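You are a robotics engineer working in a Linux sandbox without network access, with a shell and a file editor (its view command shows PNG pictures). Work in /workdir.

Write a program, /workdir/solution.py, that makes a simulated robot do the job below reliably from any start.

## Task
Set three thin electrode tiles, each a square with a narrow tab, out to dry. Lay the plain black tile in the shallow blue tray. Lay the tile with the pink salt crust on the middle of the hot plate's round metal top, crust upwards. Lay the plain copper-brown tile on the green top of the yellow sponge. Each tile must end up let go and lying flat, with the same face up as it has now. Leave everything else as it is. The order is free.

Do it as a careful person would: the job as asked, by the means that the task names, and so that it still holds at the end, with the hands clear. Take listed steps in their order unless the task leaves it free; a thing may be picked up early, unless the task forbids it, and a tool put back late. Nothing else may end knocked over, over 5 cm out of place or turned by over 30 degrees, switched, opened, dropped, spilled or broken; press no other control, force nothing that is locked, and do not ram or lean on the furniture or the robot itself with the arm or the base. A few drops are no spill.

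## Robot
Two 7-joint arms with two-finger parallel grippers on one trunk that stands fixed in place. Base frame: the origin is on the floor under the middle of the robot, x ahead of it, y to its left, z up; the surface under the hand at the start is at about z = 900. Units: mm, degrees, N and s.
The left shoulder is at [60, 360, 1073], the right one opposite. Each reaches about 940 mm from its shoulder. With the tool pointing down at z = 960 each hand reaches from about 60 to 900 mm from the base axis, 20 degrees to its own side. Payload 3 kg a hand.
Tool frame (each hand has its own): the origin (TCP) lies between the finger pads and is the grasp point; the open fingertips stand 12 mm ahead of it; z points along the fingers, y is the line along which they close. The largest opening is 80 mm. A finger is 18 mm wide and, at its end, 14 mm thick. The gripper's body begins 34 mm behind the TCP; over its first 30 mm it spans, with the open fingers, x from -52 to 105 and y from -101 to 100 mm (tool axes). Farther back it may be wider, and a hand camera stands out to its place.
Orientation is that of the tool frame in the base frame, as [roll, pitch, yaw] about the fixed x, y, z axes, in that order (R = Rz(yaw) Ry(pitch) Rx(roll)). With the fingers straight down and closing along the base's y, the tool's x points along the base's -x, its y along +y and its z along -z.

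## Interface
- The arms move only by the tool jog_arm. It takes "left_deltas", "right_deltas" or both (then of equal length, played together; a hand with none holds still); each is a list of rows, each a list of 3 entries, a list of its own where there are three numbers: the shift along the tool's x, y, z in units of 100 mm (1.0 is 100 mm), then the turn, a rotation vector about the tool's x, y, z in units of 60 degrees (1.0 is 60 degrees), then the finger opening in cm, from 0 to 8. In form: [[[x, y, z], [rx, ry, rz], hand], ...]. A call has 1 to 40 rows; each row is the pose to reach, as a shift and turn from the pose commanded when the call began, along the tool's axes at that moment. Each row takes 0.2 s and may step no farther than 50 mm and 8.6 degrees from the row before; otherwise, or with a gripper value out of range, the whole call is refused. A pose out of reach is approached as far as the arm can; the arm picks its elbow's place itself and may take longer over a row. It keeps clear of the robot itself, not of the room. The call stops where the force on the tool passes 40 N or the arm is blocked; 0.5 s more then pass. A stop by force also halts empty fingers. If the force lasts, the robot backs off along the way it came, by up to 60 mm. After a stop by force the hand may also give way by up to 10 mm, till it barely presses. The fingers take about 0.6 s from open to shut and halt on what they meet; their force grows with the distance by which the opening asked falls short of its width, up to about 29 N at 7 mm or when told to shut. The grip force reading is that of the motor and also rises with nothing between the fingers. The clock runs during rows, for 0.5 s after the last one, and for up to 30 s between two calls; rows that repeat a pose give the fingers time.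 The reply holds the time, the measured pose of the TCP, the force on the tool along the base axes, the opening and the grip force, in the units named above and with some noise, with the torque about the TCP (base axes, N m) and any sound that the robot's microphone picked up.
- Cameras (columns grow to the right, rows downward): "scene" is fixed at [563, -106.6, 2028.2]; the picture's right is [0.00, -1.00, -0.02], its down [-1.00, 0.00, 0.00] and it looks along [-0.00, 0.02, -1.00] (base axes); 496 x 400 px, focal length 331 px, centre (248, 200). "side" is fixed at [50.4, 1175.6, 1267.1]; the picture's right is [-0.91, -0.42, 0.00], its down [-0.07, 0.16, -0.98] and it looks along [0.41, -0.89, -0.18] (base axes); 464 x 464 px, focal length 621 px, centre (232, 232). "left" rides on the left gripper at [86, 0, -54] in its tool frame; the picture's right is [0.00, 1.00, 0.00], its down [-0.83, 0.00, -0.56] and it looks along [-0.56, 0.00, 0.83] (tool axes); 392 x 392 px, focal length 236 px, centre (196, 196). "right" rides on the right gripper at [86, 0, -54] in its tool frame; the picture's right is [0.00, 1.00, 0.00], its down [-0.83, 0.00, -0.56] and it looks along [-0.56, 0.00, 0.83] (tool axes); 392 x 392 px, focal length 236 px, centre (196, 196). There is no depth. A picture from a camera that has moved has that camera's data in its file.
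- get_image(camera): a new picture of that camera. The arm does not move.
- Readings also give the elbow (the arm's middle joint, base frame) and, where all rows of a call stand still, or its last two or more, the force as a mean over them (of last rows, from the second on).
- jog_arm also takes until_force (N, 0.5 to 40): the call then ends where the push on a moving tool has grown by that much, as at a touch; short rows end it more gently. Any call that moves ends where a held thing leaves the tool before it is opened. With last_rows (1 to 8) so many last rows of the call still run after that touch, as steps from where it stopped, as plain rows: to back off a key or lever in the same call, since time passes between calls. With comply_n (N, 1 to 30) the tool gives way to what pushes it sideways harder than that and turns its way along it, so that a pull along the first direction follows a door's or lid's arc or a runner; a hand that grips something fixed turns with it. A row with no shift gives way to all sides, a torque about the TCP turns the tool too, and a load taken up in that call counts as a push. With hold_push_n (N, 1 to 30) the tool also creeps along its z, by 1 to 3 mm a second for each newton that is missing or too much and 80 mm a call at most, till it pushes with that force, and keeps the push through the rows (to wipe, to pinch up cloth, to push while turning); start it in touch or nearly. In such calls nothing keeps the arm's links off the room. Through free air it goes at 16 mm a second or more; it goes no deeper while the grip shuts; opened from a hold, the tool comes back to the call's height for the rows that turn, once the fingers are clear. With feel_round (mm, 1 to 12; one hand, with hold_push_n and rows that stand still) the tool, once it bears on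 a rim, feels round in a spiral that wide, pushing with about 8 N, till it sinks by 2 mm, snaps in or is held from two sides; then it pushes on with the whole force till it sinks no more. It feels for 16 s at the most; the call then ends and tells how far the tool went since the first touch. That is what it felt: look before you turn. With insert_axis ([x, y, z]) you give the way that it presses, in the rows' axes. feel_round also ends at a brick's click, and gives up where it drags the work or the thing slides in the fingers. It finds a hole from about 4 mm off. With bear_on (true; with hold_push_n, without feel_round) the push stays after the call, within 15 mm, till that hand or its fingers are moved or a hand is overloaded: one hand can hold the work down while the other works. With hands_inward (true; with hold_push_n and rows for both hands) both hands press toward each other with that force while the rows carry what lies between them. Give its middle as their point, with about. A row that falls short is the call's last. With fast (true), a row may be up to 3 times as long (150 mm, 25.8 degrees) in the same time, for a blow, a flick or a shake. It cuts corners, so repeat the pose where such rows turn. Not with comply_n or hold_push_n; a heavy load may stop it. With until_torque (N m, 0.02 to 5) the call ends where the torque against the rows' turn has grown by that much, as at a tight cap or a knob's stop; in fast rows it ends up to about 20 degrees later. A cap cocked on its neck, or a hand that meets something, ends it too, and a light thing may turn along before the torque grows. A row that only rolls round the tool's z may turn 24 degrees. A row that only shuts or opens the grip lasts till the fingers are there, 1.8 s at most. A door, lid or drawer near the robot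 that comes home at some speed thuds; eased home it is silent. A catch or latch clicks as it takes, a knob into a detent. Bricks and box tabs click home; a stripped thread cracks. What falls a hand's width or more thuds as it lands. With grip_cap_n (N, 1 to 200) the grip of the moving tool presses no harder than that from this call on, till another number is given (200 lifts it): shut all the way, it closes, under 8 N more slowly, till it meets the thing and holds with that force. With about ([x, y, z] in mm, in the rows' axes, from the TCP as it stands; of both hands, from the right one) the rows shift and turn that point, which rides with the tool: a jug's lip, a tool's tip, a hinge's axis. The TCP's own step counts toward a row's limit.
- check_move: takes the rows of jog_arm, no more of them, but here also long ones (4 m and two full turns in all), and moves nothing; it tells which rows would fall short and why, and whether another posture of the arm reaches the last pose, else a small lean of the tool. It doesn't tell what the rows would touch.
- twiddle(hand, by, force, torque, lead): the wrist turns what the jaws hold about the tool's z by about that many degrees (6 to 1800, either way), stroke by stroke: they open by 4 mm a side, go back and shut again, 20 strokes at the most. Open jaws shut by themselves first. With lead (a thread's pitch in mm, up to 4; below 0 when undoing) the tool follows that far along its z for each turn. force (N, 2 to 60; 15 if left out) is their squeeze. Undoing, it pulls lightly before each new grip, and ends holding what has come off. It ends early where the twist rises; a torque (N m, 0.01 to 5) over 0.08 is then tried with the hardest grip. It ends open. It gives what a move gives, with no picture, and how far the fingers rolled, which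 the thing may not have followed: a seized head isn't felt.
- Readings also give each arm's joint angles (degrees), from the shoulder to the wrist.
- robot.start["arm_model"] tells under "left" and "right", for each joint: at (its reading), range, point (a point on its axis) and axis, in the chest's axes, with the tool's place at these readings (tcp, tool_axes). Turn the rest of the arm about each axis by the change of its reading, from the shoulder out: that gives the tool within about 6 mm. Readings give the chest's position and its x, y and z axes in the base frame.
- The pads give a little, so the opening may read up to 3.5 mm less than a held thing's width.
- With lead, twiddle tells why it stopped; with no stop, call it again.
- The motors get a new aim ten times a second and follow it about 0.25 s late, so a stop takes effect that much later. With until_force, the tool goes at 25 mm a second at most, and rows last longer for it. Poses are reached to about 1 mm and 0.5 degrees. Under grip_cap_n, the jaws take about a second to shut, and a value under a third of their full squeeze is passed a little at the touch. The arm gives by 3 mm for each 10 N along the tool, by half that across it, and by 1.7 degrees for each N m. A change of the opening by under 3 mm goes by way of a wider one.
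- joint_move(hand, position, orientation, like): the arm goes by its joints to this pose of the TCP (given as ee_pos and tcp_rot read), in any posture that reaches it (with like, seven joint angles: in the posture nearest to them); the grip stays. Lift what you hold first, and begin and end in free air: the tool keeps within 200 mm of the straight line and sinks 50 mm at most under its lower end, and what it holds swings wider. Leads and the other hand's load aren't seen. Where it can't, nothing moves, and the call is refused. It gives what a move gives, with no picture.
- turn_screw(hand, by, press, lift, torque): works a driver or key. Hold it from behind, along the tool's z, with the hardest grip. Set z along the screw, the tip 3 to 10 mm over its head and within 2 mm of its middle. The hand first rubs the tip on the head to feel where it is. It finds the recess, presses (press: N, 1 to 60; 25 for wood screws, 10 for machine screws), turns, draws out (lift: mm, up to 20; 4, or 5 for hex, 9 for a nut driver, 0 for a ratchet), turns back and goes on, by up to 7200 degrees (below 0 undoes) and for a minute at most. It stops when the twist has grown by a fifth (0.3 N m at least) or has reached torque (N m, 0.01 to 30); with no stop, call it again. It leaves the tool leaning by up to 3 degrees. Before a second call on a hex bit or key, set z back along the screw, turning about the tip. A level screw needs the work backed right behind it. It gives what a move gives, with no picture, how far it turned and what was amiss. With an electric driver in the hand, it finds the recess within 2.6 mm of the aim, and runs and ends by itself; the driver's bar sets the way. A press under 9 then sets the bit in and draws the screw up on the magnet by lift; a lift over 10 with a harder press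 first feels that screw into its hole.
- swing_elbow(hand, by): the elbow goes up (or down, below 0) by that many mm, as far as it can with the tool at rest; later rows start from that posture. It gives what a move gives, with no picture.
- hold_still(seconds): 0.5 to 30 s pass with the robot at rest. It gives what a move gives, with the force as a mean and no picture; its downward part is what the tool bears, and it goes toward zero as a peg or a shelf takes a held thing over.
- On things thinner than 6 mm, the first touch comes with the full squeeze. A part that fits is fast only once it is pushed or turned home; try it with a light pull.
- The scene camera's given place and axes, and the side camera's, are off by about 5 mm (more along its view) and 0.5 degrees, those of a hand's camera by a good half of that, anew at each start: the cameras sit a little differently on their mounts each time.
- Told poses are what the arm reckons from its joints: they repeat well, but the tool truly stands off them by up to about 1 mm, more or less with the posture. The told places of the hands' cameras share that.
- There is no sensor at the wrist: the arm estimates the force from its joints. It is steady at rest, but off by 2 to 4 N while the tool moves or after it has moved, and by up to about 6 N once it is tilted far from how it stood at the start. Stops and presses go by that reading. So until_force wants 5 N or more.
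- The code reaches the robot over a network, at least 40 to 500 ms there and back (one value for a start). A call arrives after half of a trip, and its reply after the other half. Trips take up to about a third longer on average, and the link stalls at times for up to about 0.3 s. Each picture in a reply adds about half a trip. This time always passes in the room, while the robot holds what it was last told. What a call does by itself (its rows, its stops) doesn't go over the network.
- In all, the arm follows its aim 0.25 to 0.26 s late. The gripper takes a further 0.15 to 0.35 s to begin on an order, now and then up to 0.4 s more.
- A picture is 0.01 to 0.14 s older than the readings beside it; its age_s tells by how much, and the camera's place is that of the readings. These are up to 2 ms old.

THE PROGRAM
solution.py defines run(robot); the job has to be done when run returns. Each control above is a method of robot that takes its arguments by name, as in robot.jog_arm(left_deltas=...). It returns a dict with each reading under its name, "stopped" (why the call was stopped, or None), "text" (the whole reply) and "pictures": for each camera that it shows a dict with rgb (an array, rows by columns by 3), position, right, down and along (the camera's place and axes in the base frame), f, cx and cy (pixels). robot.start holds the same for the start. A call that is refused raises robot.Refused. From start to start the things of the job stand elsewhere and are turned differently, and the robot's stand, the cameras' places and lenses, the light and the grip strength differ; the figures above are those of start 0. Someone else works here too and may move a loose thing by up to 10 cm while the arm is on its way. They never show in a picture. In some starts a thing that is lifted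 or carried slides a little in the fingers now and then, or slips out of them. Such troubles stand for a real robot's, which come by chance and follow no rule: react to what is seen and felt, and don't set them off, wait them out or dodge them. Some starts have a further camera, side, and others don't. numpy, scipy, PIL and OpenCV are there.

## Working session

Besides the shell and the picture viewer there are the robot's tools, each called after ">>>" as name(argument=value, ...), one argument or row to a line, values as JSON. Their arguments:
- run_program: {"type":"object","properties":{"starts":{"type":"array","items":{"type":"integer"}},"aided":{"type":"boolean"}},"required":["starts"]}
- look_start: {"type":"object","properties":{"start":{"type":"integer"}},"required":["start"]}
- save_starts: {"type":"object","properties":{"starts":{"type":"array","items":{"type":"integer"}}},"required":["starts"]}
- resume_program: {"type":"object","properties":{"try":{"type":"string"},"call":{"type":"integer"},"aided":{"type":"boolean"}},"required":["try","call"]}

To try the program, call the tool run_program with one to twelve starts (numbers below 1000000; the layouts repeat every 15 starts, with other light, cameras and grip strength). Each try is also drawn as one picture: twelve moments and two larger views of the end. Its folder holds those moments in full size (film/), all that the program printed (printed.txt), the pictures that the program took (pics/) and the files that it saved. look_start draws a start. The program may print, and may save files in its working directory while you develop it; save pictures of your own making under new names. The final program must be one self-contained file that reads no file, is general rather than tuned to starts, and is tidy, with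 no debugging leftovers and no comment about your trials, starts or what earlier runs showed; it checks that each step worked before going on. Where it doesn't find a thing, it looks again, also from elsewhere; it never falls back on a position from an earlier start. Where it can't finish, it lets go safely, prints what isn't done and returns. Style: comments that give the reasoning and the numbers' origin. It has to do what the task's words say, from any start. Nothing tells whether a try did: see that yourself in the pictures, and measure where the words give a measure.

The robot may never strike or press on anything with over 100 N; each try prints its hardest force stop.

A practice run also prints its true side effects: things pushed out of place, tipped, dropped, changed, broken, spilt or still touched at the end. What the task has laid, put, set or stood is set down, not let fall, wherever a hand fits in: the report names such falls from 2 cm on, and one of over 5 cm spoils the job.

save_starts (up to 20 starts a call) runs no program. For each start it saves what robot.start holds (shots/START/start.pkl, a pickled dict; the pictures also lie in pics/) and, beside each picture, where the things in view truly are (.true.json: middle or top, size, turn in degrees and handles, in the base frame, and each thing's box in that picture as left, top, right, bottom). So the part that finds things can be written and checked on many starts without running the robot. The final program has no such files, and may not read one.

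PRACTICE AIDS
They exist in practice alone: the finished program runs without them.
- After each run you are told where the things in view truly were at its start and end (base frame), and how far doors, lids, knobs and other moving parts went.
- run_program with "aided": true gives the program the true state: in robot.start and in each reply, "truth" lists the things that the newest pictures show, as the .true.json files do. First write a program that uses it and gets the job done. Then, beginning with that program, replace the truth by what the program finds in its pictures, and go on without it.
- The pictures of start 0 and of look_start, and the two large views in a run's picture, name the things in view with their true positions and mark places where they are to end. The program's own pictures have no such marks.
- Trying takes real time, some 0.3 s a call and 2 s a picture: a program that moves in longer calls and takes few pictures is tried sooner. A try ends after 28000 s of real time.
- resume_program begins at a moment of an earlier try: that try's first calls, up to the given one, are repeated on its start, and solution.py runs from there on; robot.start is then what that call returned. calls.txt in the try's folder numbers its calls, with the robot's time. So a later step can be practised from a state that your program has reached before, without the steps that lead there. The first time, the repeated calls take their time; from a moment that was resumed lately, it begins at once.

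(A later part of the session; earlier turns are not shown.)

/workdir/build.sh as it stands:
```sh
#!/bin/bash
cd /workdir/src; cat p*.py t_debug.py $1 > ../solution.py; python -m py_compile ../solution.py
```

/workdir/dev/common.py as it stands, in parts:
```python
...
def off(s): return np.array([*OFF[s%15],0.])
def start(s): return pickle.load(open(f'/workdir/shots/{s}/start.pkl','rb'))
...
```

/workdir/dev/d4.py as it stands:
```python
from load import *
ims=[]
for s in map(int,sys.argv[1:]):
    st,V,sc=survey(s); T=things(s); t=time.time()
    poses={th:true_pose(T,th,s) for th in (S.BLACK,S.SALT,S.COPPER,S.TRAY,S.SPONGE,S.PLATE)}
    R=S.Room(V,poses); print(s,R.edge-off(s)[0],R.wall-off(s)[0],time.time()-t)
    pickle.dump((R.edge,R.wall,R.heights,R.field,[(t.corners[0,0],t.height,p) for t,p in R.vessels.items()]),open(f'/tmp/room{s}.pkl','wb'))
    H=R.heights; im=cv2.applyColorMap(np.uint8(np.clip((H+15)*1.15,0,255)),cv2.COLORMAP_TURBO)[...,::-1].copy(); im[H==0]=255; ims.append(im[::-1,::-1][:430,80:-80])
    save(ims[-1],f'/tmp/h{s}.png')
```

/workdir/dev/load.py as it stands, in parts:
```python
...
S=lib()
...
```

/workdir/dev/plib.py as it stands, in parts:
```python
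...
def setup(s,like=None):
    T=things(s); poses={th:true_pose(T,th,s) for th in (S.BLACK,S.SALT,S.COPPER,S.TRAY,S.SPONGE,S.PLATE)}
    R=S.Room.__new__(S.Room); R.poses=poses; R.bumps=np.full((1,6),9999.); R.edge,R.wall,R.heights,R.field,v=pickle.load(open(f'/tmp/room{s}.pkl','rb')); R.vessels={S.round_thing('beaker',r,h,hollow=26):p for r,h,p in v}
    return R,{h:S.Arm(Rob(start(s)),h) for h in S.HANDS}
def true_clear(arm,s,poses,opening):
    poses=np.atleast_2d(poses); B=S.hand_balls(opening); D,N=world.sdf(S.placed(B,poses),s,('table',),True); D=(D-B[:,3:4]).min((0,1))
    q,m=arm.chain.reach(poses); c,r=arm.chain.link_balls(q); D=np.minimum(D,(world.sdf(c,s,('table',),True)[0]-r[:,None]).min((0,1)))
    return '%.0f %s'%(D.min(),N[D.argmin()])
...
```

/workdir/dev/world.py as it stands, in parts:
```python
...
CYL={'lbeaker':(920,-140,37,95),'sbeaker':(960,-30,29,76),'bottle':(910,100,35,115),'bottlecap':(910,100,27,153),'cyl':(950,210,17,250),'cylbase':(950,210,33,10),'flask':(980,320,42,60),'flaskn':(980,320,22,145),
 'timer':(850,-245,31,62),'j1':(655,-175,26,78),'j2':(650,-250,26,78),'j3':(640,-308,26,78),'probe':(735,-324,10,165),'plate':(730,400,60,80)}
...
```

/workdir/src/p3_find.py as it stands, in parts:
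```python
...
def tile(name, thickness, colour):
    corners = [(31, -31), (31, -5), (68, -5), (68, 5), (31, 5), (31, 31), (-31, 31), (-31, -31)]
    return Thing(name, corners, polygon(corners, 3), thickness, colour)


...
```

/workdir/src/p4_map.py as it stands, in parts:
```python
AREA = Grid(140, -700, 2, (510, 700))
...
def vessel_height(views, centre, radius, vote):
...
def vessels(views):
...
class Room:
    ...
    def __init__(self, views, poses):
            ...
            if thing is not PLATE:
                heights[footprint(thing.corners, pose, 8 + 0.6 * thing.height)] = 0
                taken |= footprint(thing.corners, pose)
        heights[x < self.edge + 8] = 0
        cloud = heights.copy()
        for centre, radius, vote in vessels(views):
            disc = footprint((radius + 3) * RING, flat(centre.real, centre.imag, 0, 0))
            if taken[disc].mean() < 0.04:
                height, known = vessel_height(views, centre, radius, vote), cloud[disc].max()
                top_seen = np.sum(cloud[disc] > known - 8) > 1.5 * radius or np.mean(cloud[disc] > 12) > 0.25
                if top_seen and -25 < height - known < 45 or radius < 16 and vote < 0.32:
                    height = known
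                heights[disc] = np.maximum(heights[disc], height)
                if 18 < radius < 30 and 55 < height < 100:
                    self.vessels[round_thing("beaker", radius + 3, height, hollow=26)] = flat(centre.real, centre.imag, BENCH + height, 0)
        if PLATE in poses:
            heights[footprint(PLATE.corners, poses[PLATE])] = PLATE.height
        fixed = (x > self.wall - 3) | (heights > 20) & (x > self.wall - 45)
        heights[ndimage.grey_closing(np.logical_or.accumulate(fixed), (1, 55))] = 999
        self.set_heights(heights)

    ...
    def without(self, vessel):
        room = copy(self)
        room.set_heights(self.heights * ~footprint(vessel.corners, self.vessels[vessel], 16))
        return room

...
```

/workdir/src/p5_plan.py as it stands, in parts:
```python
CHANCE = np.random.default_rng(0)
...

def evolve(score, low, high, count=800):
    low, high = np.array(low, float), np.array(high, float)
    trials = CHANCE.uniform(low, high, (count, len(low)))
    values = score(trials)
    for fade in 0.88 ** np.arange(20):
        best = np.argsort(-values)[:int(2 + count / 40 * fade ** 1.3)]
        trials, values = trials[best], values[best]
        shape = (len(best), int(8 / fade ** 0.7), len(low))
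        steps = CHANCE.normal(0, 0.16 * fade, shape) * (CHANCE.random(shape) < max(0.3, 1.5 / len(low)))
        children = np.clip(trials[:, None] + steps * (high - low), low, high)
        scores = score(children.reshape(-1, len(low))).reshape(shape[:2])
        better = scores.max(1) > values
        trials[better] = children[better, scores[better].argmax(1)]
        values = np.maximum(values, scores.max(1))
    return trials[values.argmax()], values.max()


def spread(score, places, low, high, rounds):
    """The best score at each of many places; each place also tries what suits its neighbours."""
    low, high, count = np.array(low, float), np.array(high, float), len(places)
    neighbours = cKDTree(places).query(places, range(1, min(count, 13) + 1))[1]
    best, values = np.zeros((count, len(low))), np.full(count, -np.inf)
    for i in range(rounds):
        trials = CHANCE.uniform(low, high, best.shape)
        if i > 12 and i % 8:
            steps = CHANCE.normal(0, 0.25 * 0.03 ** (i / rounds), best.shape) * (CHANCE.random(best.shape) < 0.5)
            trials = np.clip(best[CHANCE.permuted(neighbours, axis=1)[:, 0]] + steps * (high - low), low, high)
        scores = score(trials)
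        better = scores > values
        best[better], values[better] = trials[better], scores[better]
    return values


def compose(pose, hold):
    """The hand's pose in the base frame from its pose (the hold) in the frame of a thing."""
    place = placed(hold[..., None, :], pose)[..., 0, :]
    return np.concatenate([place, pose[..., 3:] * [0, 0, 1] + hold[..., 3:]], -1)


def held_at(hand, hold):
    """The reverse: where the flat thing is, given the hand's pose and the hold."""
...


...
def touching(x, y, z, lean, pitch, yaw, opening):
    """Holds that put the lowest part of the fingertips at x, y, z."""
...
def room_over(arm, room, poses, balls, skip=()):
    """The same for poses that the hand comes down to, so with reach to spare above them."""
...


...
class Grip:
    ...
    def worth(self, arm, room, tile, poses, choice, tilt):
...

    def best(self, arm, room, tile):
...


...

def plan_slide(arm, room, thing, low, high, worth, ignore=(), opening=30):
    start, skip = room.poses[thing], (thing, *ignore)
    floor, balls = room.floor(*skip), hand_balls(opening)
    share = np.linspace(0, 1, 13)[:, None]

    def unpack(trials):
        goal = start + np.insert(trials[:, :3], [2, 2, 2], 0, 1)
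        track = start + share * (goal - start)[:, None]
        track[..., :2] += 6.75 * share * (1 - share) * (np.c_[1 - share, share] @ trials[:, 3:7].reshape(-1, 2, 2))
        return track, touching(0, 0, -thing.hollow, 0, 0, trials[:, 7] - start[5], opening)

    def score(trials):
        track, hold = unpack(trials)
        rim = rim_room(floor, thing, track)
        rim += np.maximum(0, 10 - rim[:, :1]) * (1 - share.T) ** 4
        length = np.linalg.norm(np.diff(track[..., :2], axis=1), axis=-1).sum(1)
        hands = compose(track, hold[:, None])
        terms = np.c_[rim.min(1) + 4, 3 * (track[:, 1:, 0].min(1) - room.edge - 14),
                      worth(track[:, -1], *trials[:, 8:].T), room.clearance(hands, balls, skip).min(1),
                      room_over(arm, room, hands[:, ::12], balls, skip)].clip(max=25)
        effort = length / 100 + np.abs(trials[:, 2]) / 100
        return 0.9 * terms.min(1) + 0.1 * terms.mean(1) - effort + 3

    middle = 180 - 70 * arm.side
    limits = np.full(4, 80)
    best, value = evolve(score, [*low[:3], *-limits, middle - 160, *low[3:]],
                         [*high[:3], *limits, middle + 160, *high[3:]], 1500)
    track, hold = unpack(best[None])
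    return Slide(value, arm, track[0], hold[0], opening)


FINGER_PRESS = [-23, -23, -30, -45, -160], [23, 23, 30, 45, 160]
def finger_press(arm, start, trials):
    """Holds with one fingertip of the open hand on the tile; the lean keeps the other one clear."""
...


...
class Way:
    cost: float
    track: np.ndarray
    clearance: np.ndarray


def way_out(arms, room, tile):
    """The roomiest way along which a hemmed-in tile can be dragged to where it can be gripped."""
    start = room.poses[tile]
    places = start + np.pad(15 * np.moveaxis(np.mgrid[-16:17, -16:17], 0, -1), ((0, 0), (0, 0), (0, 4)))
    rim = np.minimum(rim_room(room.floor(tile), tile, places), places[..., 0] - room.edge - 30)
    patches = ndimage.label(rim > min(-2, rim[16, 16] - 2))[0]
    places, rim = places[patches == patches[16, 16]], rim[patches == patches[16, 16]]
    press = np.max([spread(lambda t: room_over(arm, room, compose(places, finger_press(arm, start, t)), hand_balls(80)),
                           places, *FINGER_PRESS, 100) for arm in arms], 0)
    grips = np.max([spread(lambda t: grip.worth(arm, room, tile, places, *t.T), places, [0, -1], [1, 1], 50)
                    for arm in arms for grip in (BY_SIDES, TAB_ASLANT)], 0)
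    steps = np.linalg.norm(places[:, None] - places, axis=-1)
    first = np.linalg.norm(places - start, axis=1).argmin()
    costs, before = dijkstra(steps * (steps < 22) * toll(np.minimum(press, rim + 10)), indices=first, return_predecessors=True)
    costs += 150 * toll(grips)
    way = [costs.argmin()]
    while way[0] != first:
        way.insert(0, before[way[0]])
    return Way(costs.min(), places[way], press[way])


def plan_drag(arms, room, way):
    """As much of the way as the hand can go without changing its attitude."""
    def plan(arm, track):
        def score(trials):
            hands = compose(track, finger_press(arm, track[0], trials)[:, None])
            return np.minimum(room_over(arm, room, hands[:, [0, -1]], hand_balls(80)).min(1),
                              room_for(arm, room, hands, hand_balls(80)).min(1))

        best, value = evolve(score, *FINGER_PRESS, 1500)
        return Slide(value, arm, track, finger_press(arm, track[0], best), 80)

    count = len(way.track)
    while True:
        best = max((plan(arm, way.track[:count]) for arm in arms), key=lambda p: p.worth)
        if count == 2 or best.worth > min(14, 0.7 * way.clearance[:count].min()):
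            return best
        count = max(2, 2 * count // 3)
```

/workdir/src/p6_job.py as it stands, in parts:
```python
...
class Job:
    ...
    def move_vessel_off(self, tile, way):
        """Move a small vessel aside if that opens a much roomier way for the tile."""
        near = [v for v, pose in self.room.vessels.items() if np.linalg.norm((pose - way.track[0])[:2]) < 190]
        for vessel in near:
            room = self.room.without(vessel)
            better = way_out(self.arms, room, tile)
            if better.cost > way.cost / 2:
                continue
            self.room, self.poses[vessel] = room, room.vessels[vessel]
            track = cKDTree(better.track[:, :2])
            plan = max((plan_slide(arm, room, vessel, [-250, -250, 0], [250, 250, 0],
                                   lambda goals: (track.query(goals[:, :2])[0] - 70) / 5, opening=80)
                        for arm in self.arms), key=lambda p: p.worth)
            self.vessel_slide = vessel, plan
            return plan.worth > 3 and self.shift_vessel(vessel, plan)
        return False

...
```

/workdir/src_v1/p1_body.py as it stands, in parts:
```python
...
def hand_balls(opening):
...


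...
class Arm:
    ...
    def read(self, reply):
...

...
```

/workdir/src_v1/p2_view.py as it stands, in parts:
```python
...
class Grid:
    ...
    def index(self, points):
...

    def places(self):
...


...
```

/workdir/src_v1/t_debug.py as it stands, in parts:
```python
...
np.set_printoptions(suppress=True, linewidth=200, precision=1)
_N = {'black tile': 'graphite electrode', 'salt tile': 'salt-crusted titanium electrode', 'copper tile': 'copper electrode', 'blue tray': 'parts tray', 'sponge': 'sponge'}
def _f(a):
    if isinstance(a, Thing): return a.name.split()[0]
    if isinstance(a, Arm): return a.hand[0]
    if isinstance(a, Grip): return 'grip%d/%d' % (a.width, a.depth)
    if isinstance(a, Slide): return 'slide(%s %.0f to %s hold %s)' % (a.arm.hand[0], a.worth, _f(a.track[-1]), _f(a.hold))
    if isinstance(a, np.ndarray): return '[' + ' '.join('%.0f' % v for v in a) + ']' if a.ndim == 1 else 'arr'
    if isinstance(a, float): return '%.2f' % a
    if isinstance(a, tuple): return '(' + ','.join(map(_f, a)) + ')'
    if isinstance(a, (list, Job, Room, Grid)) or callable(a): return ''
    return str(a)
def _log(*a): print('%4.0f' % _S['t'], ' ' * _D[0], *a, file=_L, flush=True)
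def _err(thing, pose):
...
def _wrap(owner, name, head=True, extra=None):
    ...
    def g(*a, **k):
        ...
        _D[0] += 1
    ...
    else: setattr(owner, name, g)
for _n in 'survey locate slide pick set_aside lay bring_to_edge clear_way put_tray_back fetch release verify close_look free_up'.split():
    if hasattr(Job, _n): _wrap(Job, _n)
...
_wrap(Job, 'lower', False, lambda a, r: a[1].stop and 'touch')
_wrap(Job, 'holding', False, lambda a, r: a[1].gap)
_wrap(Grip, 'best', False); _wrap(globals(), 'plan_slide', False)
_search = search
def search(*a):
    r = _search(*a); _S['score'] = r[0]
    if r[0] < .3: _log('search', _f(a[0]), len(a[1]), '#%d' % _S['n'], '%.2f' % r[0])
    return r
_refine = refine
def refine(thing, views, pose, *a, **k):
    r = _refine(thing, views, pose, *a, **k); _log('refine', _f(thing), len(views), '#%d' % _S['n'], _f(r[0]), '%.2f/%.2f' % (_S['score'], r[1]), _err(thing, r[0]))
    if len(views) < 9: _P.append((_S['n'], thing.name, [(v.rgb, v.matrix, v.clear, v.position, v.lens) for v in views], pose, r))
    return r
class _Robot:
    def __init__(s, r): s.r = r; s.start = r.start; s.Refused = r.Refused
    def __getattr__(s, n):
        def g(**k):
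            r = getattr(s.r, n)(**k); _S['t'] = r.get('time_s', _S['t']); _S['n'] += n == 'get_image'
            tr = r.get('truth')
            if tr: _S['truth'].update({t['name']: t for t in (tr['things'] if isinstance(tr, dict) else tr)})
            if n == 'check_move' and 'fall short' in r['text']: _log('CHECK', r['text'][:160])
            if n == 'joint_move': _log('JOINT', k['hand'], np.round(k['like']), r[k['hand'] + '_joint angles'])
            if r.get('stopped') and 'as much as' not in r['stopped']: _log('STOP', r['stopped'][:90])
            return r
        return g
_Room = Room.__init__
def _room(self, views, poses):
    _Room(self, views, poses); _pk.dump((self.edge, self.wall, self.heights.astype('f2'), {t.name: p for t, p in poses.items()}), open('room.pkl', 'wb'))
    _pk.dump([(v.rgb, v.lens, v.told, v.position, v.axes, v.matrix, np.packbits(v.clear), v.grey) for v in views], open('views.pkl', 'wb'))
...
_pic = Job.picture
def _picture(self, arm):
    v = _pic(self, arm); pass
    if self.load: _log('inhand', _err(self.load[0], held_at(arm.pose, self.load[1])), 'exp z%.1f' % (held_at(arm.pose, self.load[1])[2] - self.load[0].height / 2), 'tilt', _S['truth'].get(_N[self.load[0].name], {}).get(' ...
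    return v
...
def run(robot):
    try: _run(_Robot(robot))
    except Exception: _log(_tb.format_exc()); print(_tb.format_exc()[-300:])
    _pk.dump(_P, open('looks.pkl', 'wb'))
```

```bash
cd /workdir/dev; cat > d18.py <<'E'
from plib import *
np.set_printoptions(suppress=True,linewidth=220,precision=0)
s=int(sys.argv[1]); R,A=setup(s); arms=list(A.values()); tile=S.BLACK; o=off(s)
print(s,[(round(v.corners[0,0]),v.height,p[:2]-o[:2]) for v,p in R.vessels.items()])
def show(R):
    t=time.time(); w=S.way_out(arms,R,tile); print('cost %.0f'%w.cost,'t %.0f'%(time.time()-t),(w.track[[0,len(w.track)//2,-1],:2]-o[:2]).ravel(),w.clearance)
    if len(w.track)>1:
        t=time.time(); p=S.plan_drag(arms,R,w); H=S.compose(p.track,p.hold); print('  drag',p.arm.hand,'%.0f'%p.worth,len(p.track),p.hold,'t %.0f'%(time.time()-t),true_clear(p.arm,s,H,80))
    return w
w=show(R)
for v,p in R.vessels.items():
    if np.linalg.norm((p-w.track[0])[:2])<190:
        R2=R.without(v); world.CYL.pop('sbeaker'); b=show(R2); R2.poses[v]=p; tr=S.cKDTree(b.track[:,:2])
        for arm in arms:
            pl=S.plan_slide(arm,R2,v,[-250,-250,0],[250,250,0],lambda g:(tr.query(g[:,:2])[0]-70)/5,opening=80); print(' vessel',arm.hand,'%.0f'%pl.worth,pl.track[-1,:2]-o[:2],pl.hold,true_clear(arm,s,S.compose(pl.track,pl.hold),80))
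        R2.poses[v]=pl.track[-1]; show(R2)
E
(python d18.py 1; python d18.py 14) > /tmp/o1 2>&1 & python d18.py 6; wait; cat /tmp/o1
```

```text
6 [(26, np.float64(81.0), array([ 654., -174.])), (26, np.float64(66.0), array([952., -31.])), (27, np.float64(81.0), array([ 639., -309.]))]
cost 5690 t 11 [1048.   17. 1018. -118.  943. -208.] [ 2.  7.  8. 10. 11. 11. 13. 11. 12.  8.  9. 11. 15. 21. 25. 25. 25. 23.]
  drag right 4 3 [-61.   3.  33. 157.  21. 246.] t 42 0 sbeaker
cost 533 t 20 [1048.   17. 1033.  -28. 1003.  -43.] [17. 20. 23. 25. 25. 25.]
  drag right 23 4 [-33.  16.  38. 149.  27. 245.] t 13 25 lbeaker
 vessel left -766 [804. -21.] [ -0.  -0. -14. 180.   0. -33.] -91 cell
 vessel right 13 [894.   5.] [ -0.  -0. -14. 180.   0. 301.] 15 bottle
cost 1285 t 14 [1048.   17. 1018.  -28.  973.  -58.] [15. 19. 20. 20. 20. 17. 20. 19.]
  drag right 13 5 [-29.  20.  31. 158.  33. 258.] t 15 17 bottle
1 [(26, np.float64(81.0), array([ 655., -175.])), (28, np.float64(78.0), array([959., -30.])), (26, np.float64(81.0), array([ 639., -308.]))]
cost 5613 t 14 [1006. -160.  991. -235.  946. -310.] [11. 13. 13. 18. 18. 18. 19. 24. 22. 21. 18.]
  drag right 10 4 [-58. -30.  36. 207.   9. 116.] t 22 9 lbeaker
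cost 2000 t 25 [1006. -160.  976.  -40.  856.  -40.] [ 4.  7. 12. 12. 18. 20. 19. 21. 24. 25. 25. 25. 25. 24. 25. 25. 25. 25.]
  drag right 7 2 [-66. -26.  27. 195.  13. 112.] t 51 6 lbeaker
 vessel left -350 [887. -43.] [ -0.  -0. -14. 180.   0. -38.] -24 lbeaker
 vessel right -118 [809. -35.] [  0.  -0. -14. 180.   0. 385.] -4 bottle
cost 1455 t 22 [1006. -160. 1006.  -85.  976.  -25.] [16. 10. 10. 16. 18. 19. 20. 21. 25. 25.]
  drag right 7 2 [-67. -27.  26. 193.  14. 111.] t 28 7 lbeaker
14 [(26, np.float64(84.0), array([ 654., -175.])), (25, np.float64(63.0), array([952., -33.])), (32, np.float64(72.0), array([ 785., -431.])), (22, np.float64(66.0), array([ 663., -647.]))]
cost 21614 t 8 [1046.   92. 1031.   92. 1016.  107.] [12. 12. 14.]
  drag left 10 2 [ 11.  38.  26. 194.  17. 347.] t 10 -11 bottlecap
cost 646 t 16 [1046.   92.  986.   17.  896.  -43.] [15. 17. 18. 17. 20. 24. 25. 25. 25. 25. 25. 25. 25.]
  drag left 12 3 [ 32.  49.  36. 206.  11. 345.] t 31 -9 bottlecap
 vessel left -69 [947. -35.] [  0.   0. -14. 180.   0. 129.] 6 bottle
 vessel right -510 [875. -26.] [  0.  -0. -14. 180.   0. 409.] -36 cell
cost 1509 t 10 [1046.   92. 1001.   32. 1031.  -13.] [11. 12. 17. 20. 21. 22. 24. 20. 22. 16.]
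  drag left 14 2 [ 26.  51.  35. 205.  11. 344.] t 25 -7 bottlecap
```

View /tmp/a.png

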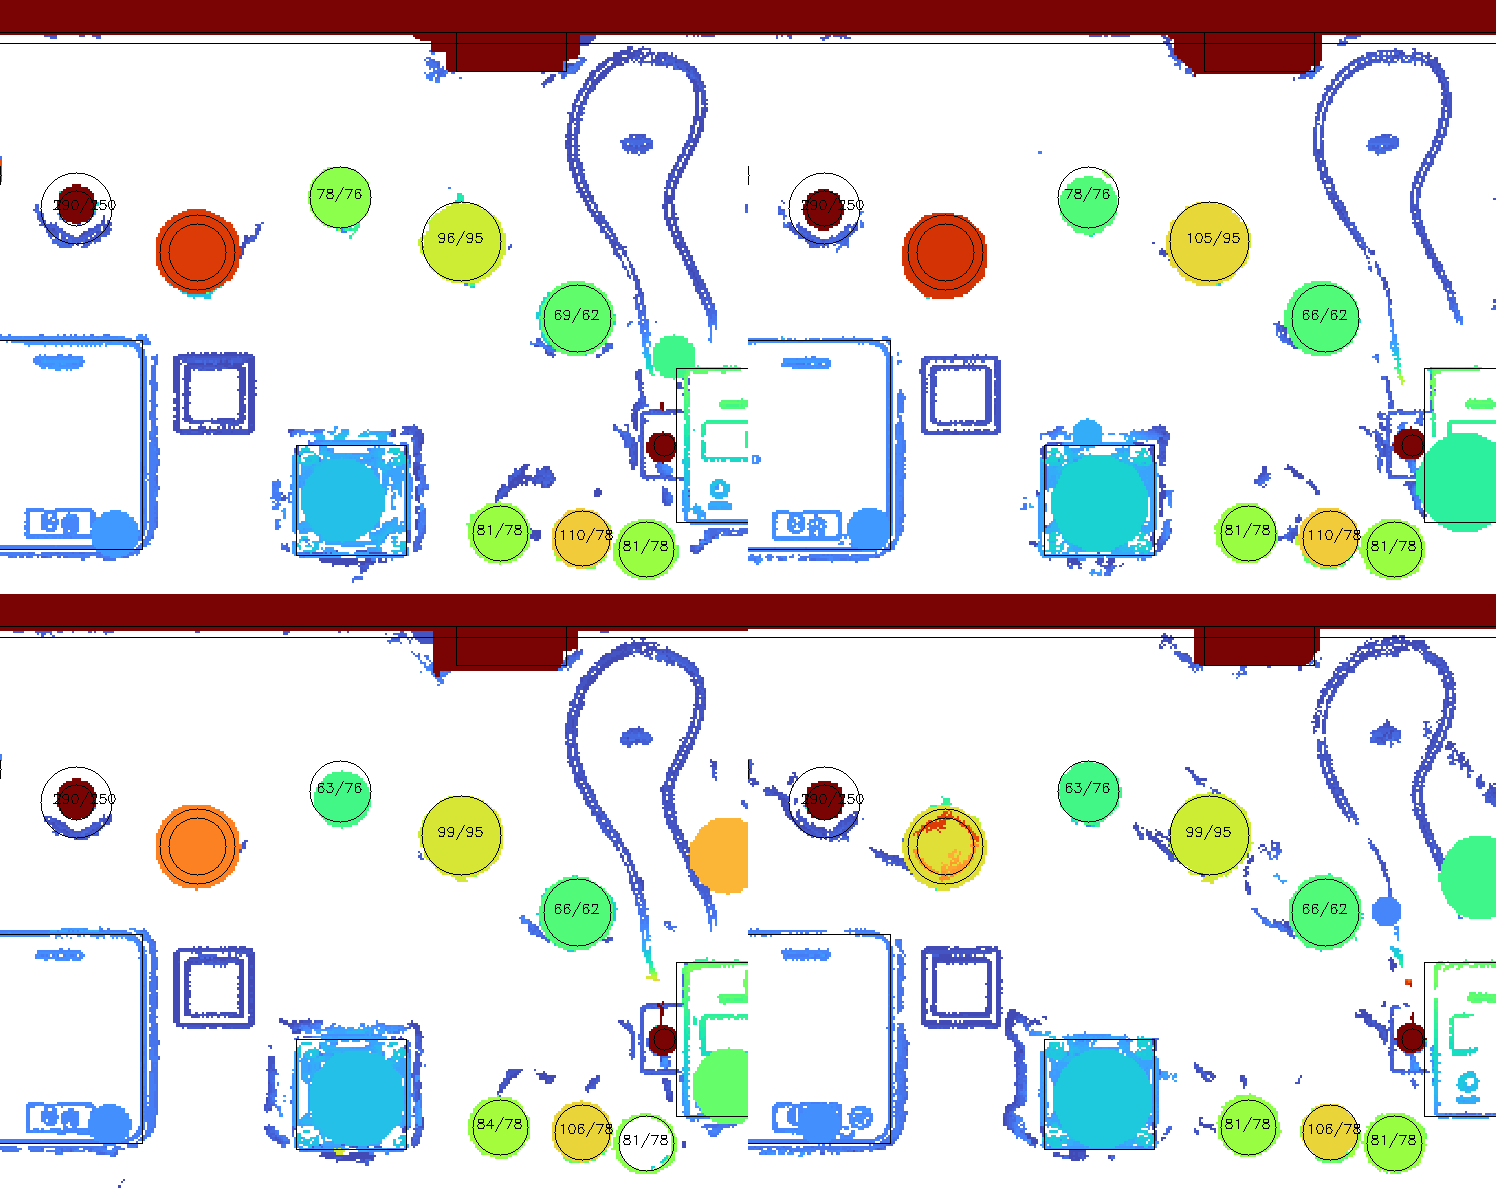

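```bash
cd /workdir; ls -la src | head -30
```

```text
total 112
drwxr-xr-x  2 agent agent  4096 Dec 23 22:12 .
drwxr-xr-x 10 agent agent  4096 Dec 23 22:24 ..
-rw-r--r--  1 agent agent  1645 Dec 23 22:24 p0_head.py
-rw-r--r--  1 agent agent  7044 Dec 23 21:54 p1_body.py
-rw-r--r--  1 agent agent  4337 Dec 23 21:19 p2_view.py
-rw-r--r--  1 agent agent  7959 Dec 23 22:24 p3_find.py
-rw-r--r--  1 agent agent 10360 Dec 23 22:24 p4_map.py
-rw-r--r--  1 agent agent 12188 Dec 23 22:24 p5_plan.py
-rw-r--r--  1 agent agent 20656 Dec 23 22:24 p6_job.py
-rw-r--r--  1 agent agent   820 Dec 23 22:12 t_beaker.py
-rw-r--r--  1 agent agent   391 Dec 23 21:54 t_black.py
-rw-r--r--  1 agent agent  4548 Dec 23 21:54 t_debug.py
-rw-r--r--  1 agent agent  2269 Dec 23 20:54 t_phys.py
-rw-r--r--  1 agent agent   793 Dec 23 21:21 t_reach.py
-rw-r--r--  1 agent agent  1032 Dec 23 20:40 t_survey.py
```

```bash
cd /workdir/src; python - <<'E'
s=open('p4_map.py').read()
a=s.index("                height, known = vessel_height"); b=s.index("                heights[disc] = np.maximum")
s=s[:a]+'''                height, known = vessel_height(views, centre, radius, vote), cloud[disc].max()
                top = AREA.places()[disc & (cloud > known - 8)] @ [1, 1j] - centre
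                if np.mean(cloud[disc] > 12) > 0.25 and height < known + 45 or radius < 16 and vote < 0.32:
                    height = known
                elif len(set(np.angle(top, deg=True) // 30)) >= 9:
                    height -= 15
                height = max(height, known)
'''+s[b:]
s=s.replace("hollow=26","hollow=22")
open('p4_map.py','w').write(s)
s=open('p5_plan.py').read()
s=s.replace("def evolve(score, low, high, count=800):","def evolve(score, low, high, count=800, seeds=()):")
s=s.replace("    trials = CHANCE.uniform(low, high, (count, len(low)))\n","    trials = np.array([*seeds, *CHANCE.uniform(low, high, (count, len(low)))])\n")
s=s.replace("        best[better], values[better] = trials[better], scores[better]\n    return values","        best[better], values[better] = trials[better], scores[better]\n    return best, values")
s=s.replace("worth, ignore=(), opening=30):","worth, ignore=(), opening=30, pitch=0):")
s=s.replace("touching(0, 0, -thing.hollow, 0, 0, trials[:, 7] - start[5], opening)","touching(0, 0, -thing.hollow, 0, trials[:, 8], trials[:, 7] - start[5], opening)")
s=s.replace("worth(track[:, -1], *trials[:, 8:].T)","worth(track[:, -1])")
s=s.replace("""[*low[:3], *-limits, middle - 160, *low[3:]],
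                         [*high[:3], *limits, middle + 160, *high[3:]], 1500)""","[*low, *-limits, middle - 160, -pitch], [*high, *limits, middle + 160, pitch], 1500)")
s=s.replace("    clearance: np.ndarray\n","    clearance: np.ndarray\n    presses: list\n")
s=s.replace('''    press = np.max([spread(lambda t: room_over(arm, room, compose(places, finger_press(arm, start, t)), hand_balls(80)),
                           places, *FINGER_PRESS, 100) for arm in arms], 0)
''','''    presses = [spread(lambda t: room_over(arm, room, compose(places, finger_press(arm, start, t)), hand_balls(80)),
                      places, *FINGER_PRESS, 160) for arm in arms]
    press = np.max([values for _, values in presses], 0)
''').replace("places, [0, -1], [1, 1], 50)\n","places, [0, -1], [1, 1], 50)[1]\n")
s=s.replace("places[way], press[way])","places[way], press[way], [best for best, _ in presses])")
s=s.replace("def plan(arm, track):","def plan(arm, track, seeds):").replace("evolve(score, *FINGER_PRESS, 1500)","evolve(score, *FINGER_PRESS, 600, seeds)")
s=s.replace("plan(arm, way.track[:count]) for arm in arms)","plan(arm, way.track[:count], seeds) for arm, seeds in zip(arms, way.presses))")
s=s.replace("count = max(2, 2 * count // 3)","count = max(2, 3 * count // 5)")
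open('p5_plan.py','w').write(s)
s=open('p6_job.py').read()
s=s.replace("/ 5, opening=80)","/ 5, opening=80, pitch=25)")
open('p6_job.py','w').write(s)
s=open('t_debug.py').read()
s=s.replace("'survey locate slide pick set_aside lay bring_to_edge clear_way put_tray_back fetch release verify close_look free_up'","'survey locate slide pick set_aside lay bring_to_edge move_tray_off fetch release free_up shift_vessel move_vessel_off'")
s=s.replace("_wrap(Job, 'holding', False, lambda a, r: a[1].gap)\n","_wrap(globals(), 'way_out', False); _wrap(globals(), 'plan_drag', False)\n")
s=s.replace("    if isinstance(a, Slide)","    if isinstance(a, Way): return 'way(%.0f to %s %s)' % (a.cost, _f(a.track[-1]), _f(a.clearance))\n    if isinstance(a, Slide)")
s=s.replace("'sponge': 'sponge'}","'sponge': 'sponge', 'beaker': 'small beaker'}")
a=s.index("_search = search"); b=s.index("class _Robot")
s=s[:a]+'''_search = search
def search(*a):
    r = _search(*a); _S['score'] = max(_S['score'], r[0]); return r
_refine = refine
def refine(*a):
    r = _refine(*a); _S['share'].append('%.2f' % r[1]); return r
_find = find
def find(thing, views, grid, tops, *a):
    _S['score'] = 0; _S['share'] = []; r = _find(thing, views, grid, tops, *a)
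    _log('find', _f(thing), len(views), '#%d' % _S['n'], '%.2f' % _S['score'], '/'.join(_S['share']), *(['NONE'] if r is None else [_f(r), _err(thing, r)]))
    if len(views) < 9: _P.append((_S['n'], thing.name, [(v.rgb, v.matrix, v.clear, v.position, v.lens, v.grey) for v in views], (grid.x, grid.y, grid.cell, grid.shape, list(tops), a), r, _S['truth'].get(_N.get(thing.name))))
    return r
'''+s[b:]
s=s.replace("_Room(self, views, poses); _pk","_Room(self, views, poses); _log('room', self.edge, self.wall, [_f(p) + '%.0f' % v.corners[0, 0] for v, p in self.vessels.items() if p[0] > self.edge + 400]); _pk")
s=s.replace("    v = _pic(self, arm); pass\n","    v = _pic(self, arm)\n")
a=s.index("    if self.load: _log('inhand'"); b=s.index("    return v\nJob.picture")
s=s[:a]+"    if self.load: _log('inhand', _err(self.load.tile, held_at(arm.pose, self.load.hold)), 'exp z%.1f' % (held_at(arm.pose, self.load.hold)[2] - self.load.tile.height / 2), 'tilt', _S['truth'].get(_N[self.load.tile.name], {}).get('tilt'), 'gap', arm.gap)\n"+s[b:]
s=s.replace("    _pk.dump(_P, open('looks.pkl', 'wb'))","    _pk.dump(_P, open('looks.pkl', 'wb')); _log('END')")
open('t_debug.py','w').write(s)
E
cd /workdir/dev; python d4.py 1 6 & python d4.py 14 7; wait; sed -i 's/opening=80); print/opening=80,pitch=25); print/' d18.py; sed -i 's/hollow=26/hollow=22/' plib.py; (python d18.py 14) > /tmp/o1 2>&1 & python d18.py 6; wait; cat /tmp/o1
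```

```text
1 354.0 1110.0 29.335837602615356
6 354.0 1110.0 27.78131675720215
14 354.0 1108.0 29.302510023117065
7 354.0 1110.0 27.836277961730957
6 [(26, np.float64(81.0), array([ 654., -174.])), (26, np.float64(78.0), array([952., -31.])), (27, np.float64(81.0), array([ 639., -309.]))]
cost 19384 t 20 [1048.   17. 1018. -103.  958. -223.] [ 5. 11.  8.  6.  7.  7.  7. 11.  5.  5. 12. 14. 14. 17. 24. 21. 15.]
  drag right 4 2 [ -1.  14.  42. 145.  17. 215.] t 28 1 sbeaker
cost 564 t 32 [1048.   17.  973.  -43.  868.  -28.] [23. 25. 25. 25. 25. 25. 25. 25. 25. 25. 25. 25. 25. 25. 25.]
  drag right 15 5 [-42.  25.  36. 150.  32. 250.] t 19 16 lbeaker
 vessel left -33 [860. -64.] [  2.  -2.  -7. 180.  25. 129.] -4 bottle
 vessel right 21 [ 762. -163.] [  2.  -5.  -8. 180. -15. 292.] 23 j1
cost 543 t 33 [1048.   17. 1033.  -28. 1003.  -43.] [24. 23. 23. 25. 25. 25.]
  drag right 25 3 [-21.  10.  39. 149.  24. 238.] t 8 30 lbeaker
14 [(26, np.float64(95.0), array([ 654., -175.])), (25, np.float64(78.0), array([952., -33.])), (32, np.float64(72.0), array([ 785., -431.])), (22, np.float64(81.0), array([ 663., -647.]))]
cost 14534 t 15 [1046.   92. 1046.  107. 1046.  122.] [16. 11.  9.]
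  drag left 8 3 [  5.  39.  32. 201.  13. 359.] t 3 -13 bottlecap
cost 582 t 27 [1046.   92.  971.   17.  896.  -43.] [12. 17. 18. 25. 25. 25. 25. 25. 25. 25. 25.]
  drag left 9 3 [ 33.  61.  30. 199.  18. 331.] t 15 -12 bottlecap
 vessel left 20 [ 783. -163.] [  3.  -3.  -8. 180. -22. -45.] 21 lbeaker
 vessel right 15 [779.  47.] [  3.   3.  -8. 180. -22. 402.] 1 bottlecap
cost 704 t 22 [1046.   92.  956.   17.  881.  -28.] [14. 16. 20. 20. 25. 25. 25. 25. 25. 25. 25. 25.]
  drag left 14 2 [ 71.  41.  19. 174. -13. 110.] t 20 7 bottlecap
```

```bash
cd /workdir; ./build.sh
```

```text
(no output)
```

>>> run_program(
  starts=[14,6,1,18],
  aided=true,
)

```text
start 14: the program ran to its end; ended at 2463 s after 1342 calls; force stops 0; side effects: none; picture: runs/018_start14/film.png
truly, at the start (base frame, mm): graphite electrode middle [880.0, 182.0, 901.0], turned -58.0 degrees; parts tray middle [393.0, 215.0, 911.0], turned -127.0 degrees; salt-crusted titanium electrode middle [527.0, 187.0, 900.0], turned -98.0 degrees; hot plate top [580.0, 500.0, 980.0], turned -90.0 degrees; copper electrode middle [388.0, -48.0, 900.0], turned 82.0 degrees; sponge middle [315.0, -313.0, 916.0]; meter probe middle [585.0, -224.0, 985.0], turned -90.0 degrees; yellow screw cap middle [505.0, -75.0, 971.0], turned -90.0 degrees; red screw cap middle [500.0, -150.0, 971.0], turned -90.0 degrees; dial middle [700.0, -145.0, 948.0], turned to 0.0 degrees (shut 0.0, open 355.0); thumb nut middle [575.0, 20.0, 933.0], turned -90.0 degrees; yellow buffer jar middle [505.0, -75.0, 937.0], turned -90.0 degrees; white screw cap middle [490.0, -208.0, 971.0], turned -90.0 degrees; kitchen timer middle [700.0, -145.0, 917.0], turned -90.0 degrees; red buffer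 jar middle [500.0, -150.0, 937.0], turned -90.0 degrees; large beaker middle [770.0, -40.0, 947.0], turned -90.0 degrees
truly, at the end (base frame, mm): graphite electrode middle [652.0, 79.0, 901.0], turned -47.0 degrees; parts tray middle [391.0, 217.0, 911.0], turned -127.0 degrees; salt-crusted titanium electrode middle [573.0, 499.0, 980.0], turned -90.0 degrees; hot plate top [580.0, 500.0, 980.0], turned -90.0 degrees; copper electrode middle [210.0, -39.0, 900.0], turned -100.0 degrees; sponge middle [315.0, -313.0, 916.0]; green test lead middle [436.0, -667.0, 1095.0]; green banana plug middle [527.0, -502.0, 1025.0], turned -90.0 degrees; counter zero key middle [500.0, -542.0, 983.0], slid to -0.0 (shut 0.0, open 2.0); yellow banana plug middle [545.0, -540.0, 1025.0], turned -90.0 degrees; current knob middle [491.0, -530.0, 936.0], turned to 0.0 degrees (shut 0.0, open 270.0); heat knob middle [476.0, 460.0, 932.0], turned to 0.0 degrees (shut 0.0, open 270.0); output key middle [500.0, -474.0, 936.0], slid to -0.0 (shut 0.0, open 2.0); supply power switch middle [497.0, -438.0, 935.0], turned to -12.0 degrees (shut -12.0, open 12.0); stirring rod middle [472.0, 580.0, 903.0], turned -90.0 degrees; pump direction switch middle [313.0, -795.0, 1039.0], turned to 0.0 degrees (shut -25.0, open 25.0)
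truly, parts that move: dial turns from 0 (shut) to 355 (open) degrees: 0 at the start, 0 to 0 on the way, 0 at the end; current knob turns from 0 (shut) to 270 (open) degrees: 0 at the start, 0 to 0 on the way, 0 at the end; bench scale tare button slides from 0 (shut) to 2 (open) mm: -0 at the start, -0 to -0 on the way, -0 at the end; output key slides from 0 (shut) to 2 (open) mm: -0 at the start, -0 to -0 on the way, -0 at the end; supply power switch turns from -12 (shut) to 12 (open) degrees: -12 at the start, -12 to -12 on the way, -12 at the end; heat knob turns from 0 (shut) to 270 (open) degrees: 0 at the start, 0 to 0 on the way, 0 at the end; pump direction switch turns from -25 (shut) to 25 (open) degrees: 0 at the start, 0 to 0 on the way, 0 at the end; bath time knob turns from 0 (shut) to 270 (open) degrees: 0 at the start, 0 to 0 on the way, 0 at the end
Not done: the copper tile; it took too many attempts.
Not done: the black tile; it took too many attempts.

start 6: the program ran to its end; ended at 1120 s after 550 calls; force stops 0; side effects: none; picture: runs/018_start6/film.png
truly, at the start (base frame, mm): graphite electrode middle [907.0, -99.0, 901.0], turned 29.0 degrees; parts tray middle [271.0, -14.0, 911.0], turned -5.0 degrees; salt-crusted titanium electrode middle [527.0, -13.0, 900.0], turned -98.0 degrees; hot plate top [580.0, 300.0, 980.0], turned -90.0 degrees; copper electrode middle [277.0, -228.0, 900.0], turned -161.0 degrees; sponge middle [347.0, -387.0, 916.0]; red screw cap middle [500.0, -350.0, 971.0], turned -90.0 degrees; white screw cap middle [490.0, -408.0, 971.0], turned -90.0 degrees; meter probe middle [585.0, -424.0, 985.0], turned -90.0 degrees; yellow screw cap middle [505.0, -275.0, 971.0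], turned -90.0 degrees; red buffer jar middle [500.0, -350.0, 937.0], turned -90.0 degrees; sample jar middle [490.0, -408.0, 937.0], turned -90.0 degrees; yellow buffer jar middle [505.0, -275.0, 937.0], turned -90.0 degrees; meter power key middle [545.0, -475.0, 934.0], slid to -0.0 (shut 0.0, open 2.0); hot plate middle [573.0, 300.0, 940.0], turned -90.0 degrees; heat knob middle [476.0, 260.0, 932.0], turned to 0.0 degrees (shut 0.0, open 270.0)
truly, at the end (base frame, mm): graphite electrode middle [295.0, -67.0, 905.0], turned -99.0 degrees; parts tray middle [295.0, -68.0, 911.0], turned -9.0 degrees; salt-crusted titanium electrode middle [570.0, 300.0, 980.0], turned -90.0 degrees; hot plate top [580.0, 300.0, 980.0], turned -90.0 degrees; copper electrode middle [338.0, -390.0, 933.0], turned -71.0 degrees; sponge middle [347.0, -387.0, 916.0]; white screw cap middle [488.0, -416.0, 973.0], turned -94.0 degrees; bath time knob middle [466.0, 475.0, 926.0], turned to 0.0 degrees (shut 0.0, open 270.0); sample jar middle [490.0, -413.0, 939.0], turned -94.0 degrees; red screw cap middle [521.0, -376.0, 971.0], turned -70.0 degrees; supply power switch middle [497.0, -638.0, 935.0], turned to -12.0 degrees (shut -12.0, open 12.0); ultrasonic bath middle [552.0, 530.0, 965.0], turned -90.0 degrees; calibration key middle [545.0, -525.0, 934.0], slid to -0.0 (shut 0.0, open 2.0); meter power key middle [545.0, -475.0, 934.0], slid to -0.0 (shut 0.0, open 2.0); meter probe middle [585.0, -424.0, 985.0], turned -90.0 degrees; output key middle [500.0, -674.0, 936.0], slid to -0.0 (shut 0.0, open 2.0)
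truly, parts that move: meter power key slides from 0 (shut) to 2 (open) mm: -0 at the start, -0 to -0 on the way, -0 at the end; heat knob turns from 0 (shut) to 270 (open) degrees: 0 at the start, 0 to 0 on the way, 0 at the end; bench scale tare button slides from 0 (shut) to 2 (open) mm: -0 at the start, -0 to -0 on the way, -0 at the end; calibration key slides from 0 (shut) to 2 (open) mm: -0 at the start, -0 to -0 on the way, -0 at the end; bath time knob turns from 0 (shut) to 270 (open) degrees: 0 at the start, 0 to 0 on the way, 0 at the end; bath start key slides from 0 (shut) to 2 (open) mm: -0 at the start, -0 to -0 on the way, -0 at the end; dial turns from 0 (shut) to 355 (open) degrees: 0 at the start, 0 to 0 on the way, 0 at the end; supply power switch turns from -12 (shut) to 12 (open) degrees: -12 at the start, -12 to -12 on the way, -12 at the end

start 1: the program ran to its end; ended at 1704 s after 813 calls; force stops 6, the hardest at 47 N; side effects: none; picture: runs/018_start1/film.png
truly, at the start (base frame, mm): graphite electrode middle [861.0, -142.0, 901.0], turned 164.0 degrees; parts tray middle [280.0, 220.0, 911.0], turned -23.0 degrees; salt-crusted titanium electrode middle [527.0, 87.0, 900.0], turned -98.0 degrees; hot plate top [580.0, 400.0, 980.0], turned -90.0 degrees; copper electrode middle [255.0, -199.0, 900.0], turned 71.0 degrees; sponge middle [345.0, -361.0, 916.0]; red screw cap middle [500.0, -250.0, 971.0], turned -90.0 degrees; yellow screw cap middle [505.0, -175.0, 971.0], turned -90.0 degrees; meter probe middle [585.0, -324.0, 985.0], turned -90.0 degrees; white screw cap middle [490.0, -308.0, 971.0], turned -90.0 degrees; blue bottle cap middle [760.0, 100.0, 1040.0], turned -175.0 degrees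; red buffer jar middle [500.0, -250.0, 937.0], turned -90.0 degrees; yellow buffer jar middle [505.0, -175.0, 937.0], turned -90.0 degrees; bench scale middle [585.0, 225.0, 909.0], turned -90.0 degrees; sample jar middle [490.0, -308.0, 937.0], turned -90.0 degrees; bench scale tare button middle [511.0, 176.0, 919.0], slid to -0.0 (shut 0.0, open 2.0)
truly, at the end (base frame, mm): graphite electrode middle [309.0, 78.0, 901.0], turned -153.0 degrees; parts tray middle [280.0, 220.0, 911.0], turned -23.0 degrees; salt-crusted titanium electrode middle [572.0, 401.0, 980.0], turned -90.0 degrees; hot plate top [580.0, 400.0, 980.0], turned -90.0 degrees; copper electrode middle [334.0, -365.0, 933.0], turned -72.0 degrees; sponge middle [345.0, -361.0, 916.0]; green banana plug middle [527.0, -602.0, 1025.0], turned -82.0 degrees; bath time knob middle [466.0, 575.0, 926.0], turned to 0.0 degrees (shut 0.0, open 270.0); counter zero key middle [500.0, -642.0, 983.0], slid to -0.0 (shut 0.0, open 2.0); supply power switch middle [497.0, -538.0, 935.0], turned to -12.0 degrees (shut -12.0, open 12.0); output key middle [500.0, -574.0, 936.0], slid to -0.0 (shut 0.0, open 2.0); green test lead middle [441.0, -770.0, 1095.0]; bath start key middle [475.0, 625.0, 928.0], slid to -0.0 (shut 0.0, open 2.0); stirring rod middle [472.0, 480.0, 903.0], turned -90.0 degrees; current knob middle [491.0, -630.0, 936.0], turned to 0.0 degrees (shut 0.0, open 270.0); heat knob middle [476.0, 360.0, 932.0], turned to 0.0 degrees (shut 0.0, open 270.0)
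truly, parts that move: bench scale tare button slides from 0 (shut) to 2 (open) mm: -0 at the start, -0 to -0 on the way, -0 at the end; current knob turns from 0 (shut) to 270 (open) degrees: 0 at the start, 0 to 0 on the way, 0 at the end; heat knob turns from 0 (shut) to 270 (open) degrees: 0 at the start, 0 to 0 on the way, 0 at the end; bath time knob turns from 0 (shut) to 270 (open) degrees: 0 at the start, 0 to 0 on the way, 0 at the end; calibration key slides from 0 (shut) to 2 (open) mm: -0 at the start, -0 to -0 on the way, -0 at the end; bath start key slides from 0 (shut) to 2 (open) mm: -0 at the start, -0 to -0 on the way, -0 at the end; meter power key slides from 0 (shut) to 2 (open) mm: -0 at the start, -0 to -0 on the way, -0 at the end; supply power switch turns from -12 (shut) to 12 (open) degrees: -12 at the start, -12 to -12 on the way, -12 at the end
Not done: the black tile; it took too many attempts.

start 18: the program ran to its end; ended at 708 s after 383 calls; force stops 0; side effects: none; picture: runs/018_start18/film.png
truly, at the start (base frame, mm): graphite electrode middle [799.0, -18.0, 901.0], turned -173.0 degrees; parts tray middle [433.0, 187.0, 911.0], turned 11.0 degrees; salt-crusted titanium electrode middle [677.0, 137.0, 900.0], turned -98.0 degrees; hot plate top [730.0, 450.0, 980.0], turned -90.0 degrees; copper electrode middle [563.0, -85.0, 900.0], turned -39.0 degrees; sponge middle [479.0, -435.0, 916.0]; red screw cap middle [650.0, -200.0, 971.0], turned -90.0 degrees; white screw cap middle [640.0, -258.0, 971.0], turned -90.0 degrees; yellow screw cap middle [655.0, -125.0, 971.0], turned -90.0 degrees; meter probe middle [735.0, -274.0, 985.0], turned -90.0 degrees; red buffer jar middle [650.0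, -200.0, 937.0], turned -90.0 degrees; sample jar middle [640.0, -258.0, 937.0], turned -90.0 degrees; yellow buffer jar middle [655.0, -125.0, 937.0], turned -90.0 degrees; bench scale tare button middle [661.0, 226.0, 919.0], slid to -0.0 (shut 0.0, open 2.0); heat knob middle [626.0, 410.0, 932.0], turned to 0.0 degrees (shut 0.0, open 270.0); bench scale middle [735.0, 275.0, 909.0], turned -90.0 degrees
truly, at the end (base frame, mm): graphite electrode middle [431.0, 187.0, 905.0], turned 102.0 degrees; parts tray middle [433.0, 187.0, 911.0], turned 11.0 degrees; salt-crusted titanium electrode middle [722.0, 451.0, 980.0], turned -90.0 degrees; hot plate top [730.0, 450.0, 980.0], turned -90.0 degrees; copper electrode middle [467.0, -455.0, 933.0], turned -34.0 degrees; sponge middle [479.0, -435.0, 916.0]; green test lead middle [586.0, -717.0, 1095.0]; tube clamp lever middle [424.0, -835.0, 1010.0], turned to -0.0 degrees (shut 0.0, open 70.0); green banana plug middle [677.0, -552.0, 1025.0], turned -90.0 degrees; counter zero key middle [650.0, -592.0, 983.0], slid to -0.0 (shut 0.0, open 2.0); bath time knob middle [616.0, 625.0, 926.0], turned to 0.0 degrees (shut 0.0, open 270.0); stirring rod middle [622.0, 530.0, 903.0], turned -90.0 degrees; current knob middle [641.0, -580.0, 936.0], turned to 0.0 degrees (shut 0.0, open 270.0); heat knob middle [626.0, 410.0, 932.0], turned to 0.0 degrees (shut 0.0, open 270.0); supply power switch middle [647.0, -488.0, 935.0], turned to -12.0 degrees (shut -12.0, open 12.0); output key middle [650.0, -524.0, 936.0], slid to -0.0 (shut 0.0, open 2.0)
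truly, parts that move: bench scale tare button slides from 0 (shut) to 2 (open) mm: -0 at the start, -0 to -0 on the way, -0 at the end; heat knob turns from 0 (shut) to 270 (open) degrees: 0 at the start, 0 to 0 on the way, 0 at the end; tube clamp lever turns from 0 (shut) to 70 (open) degrees: -0 at the start, -0 to -0 on the way, -0 at the end; current knob turns from 0 (shut) to 270 (open) degrees: 0 at the start, 0 to 0 on the way, 0 at the end; supply power switch turns from -12 (shut) to 12 (open) degrees: -12 at the start, -12 to -12 on the way, -12 at the end; bath time knob turns from 0 (shut) to 270 (open) degrees: 0 at the start, 0 to 0 on the way, 0 at the end; calibration key slides from 0 (shut) to 2 (open) mm: -0 at the start, -0 to -0 on the way, -0 at the end; bath start key slides from 0 (shut) to 2 (open) mm: -0 at the start, -0 to -0 on the way, -0 at the end
```

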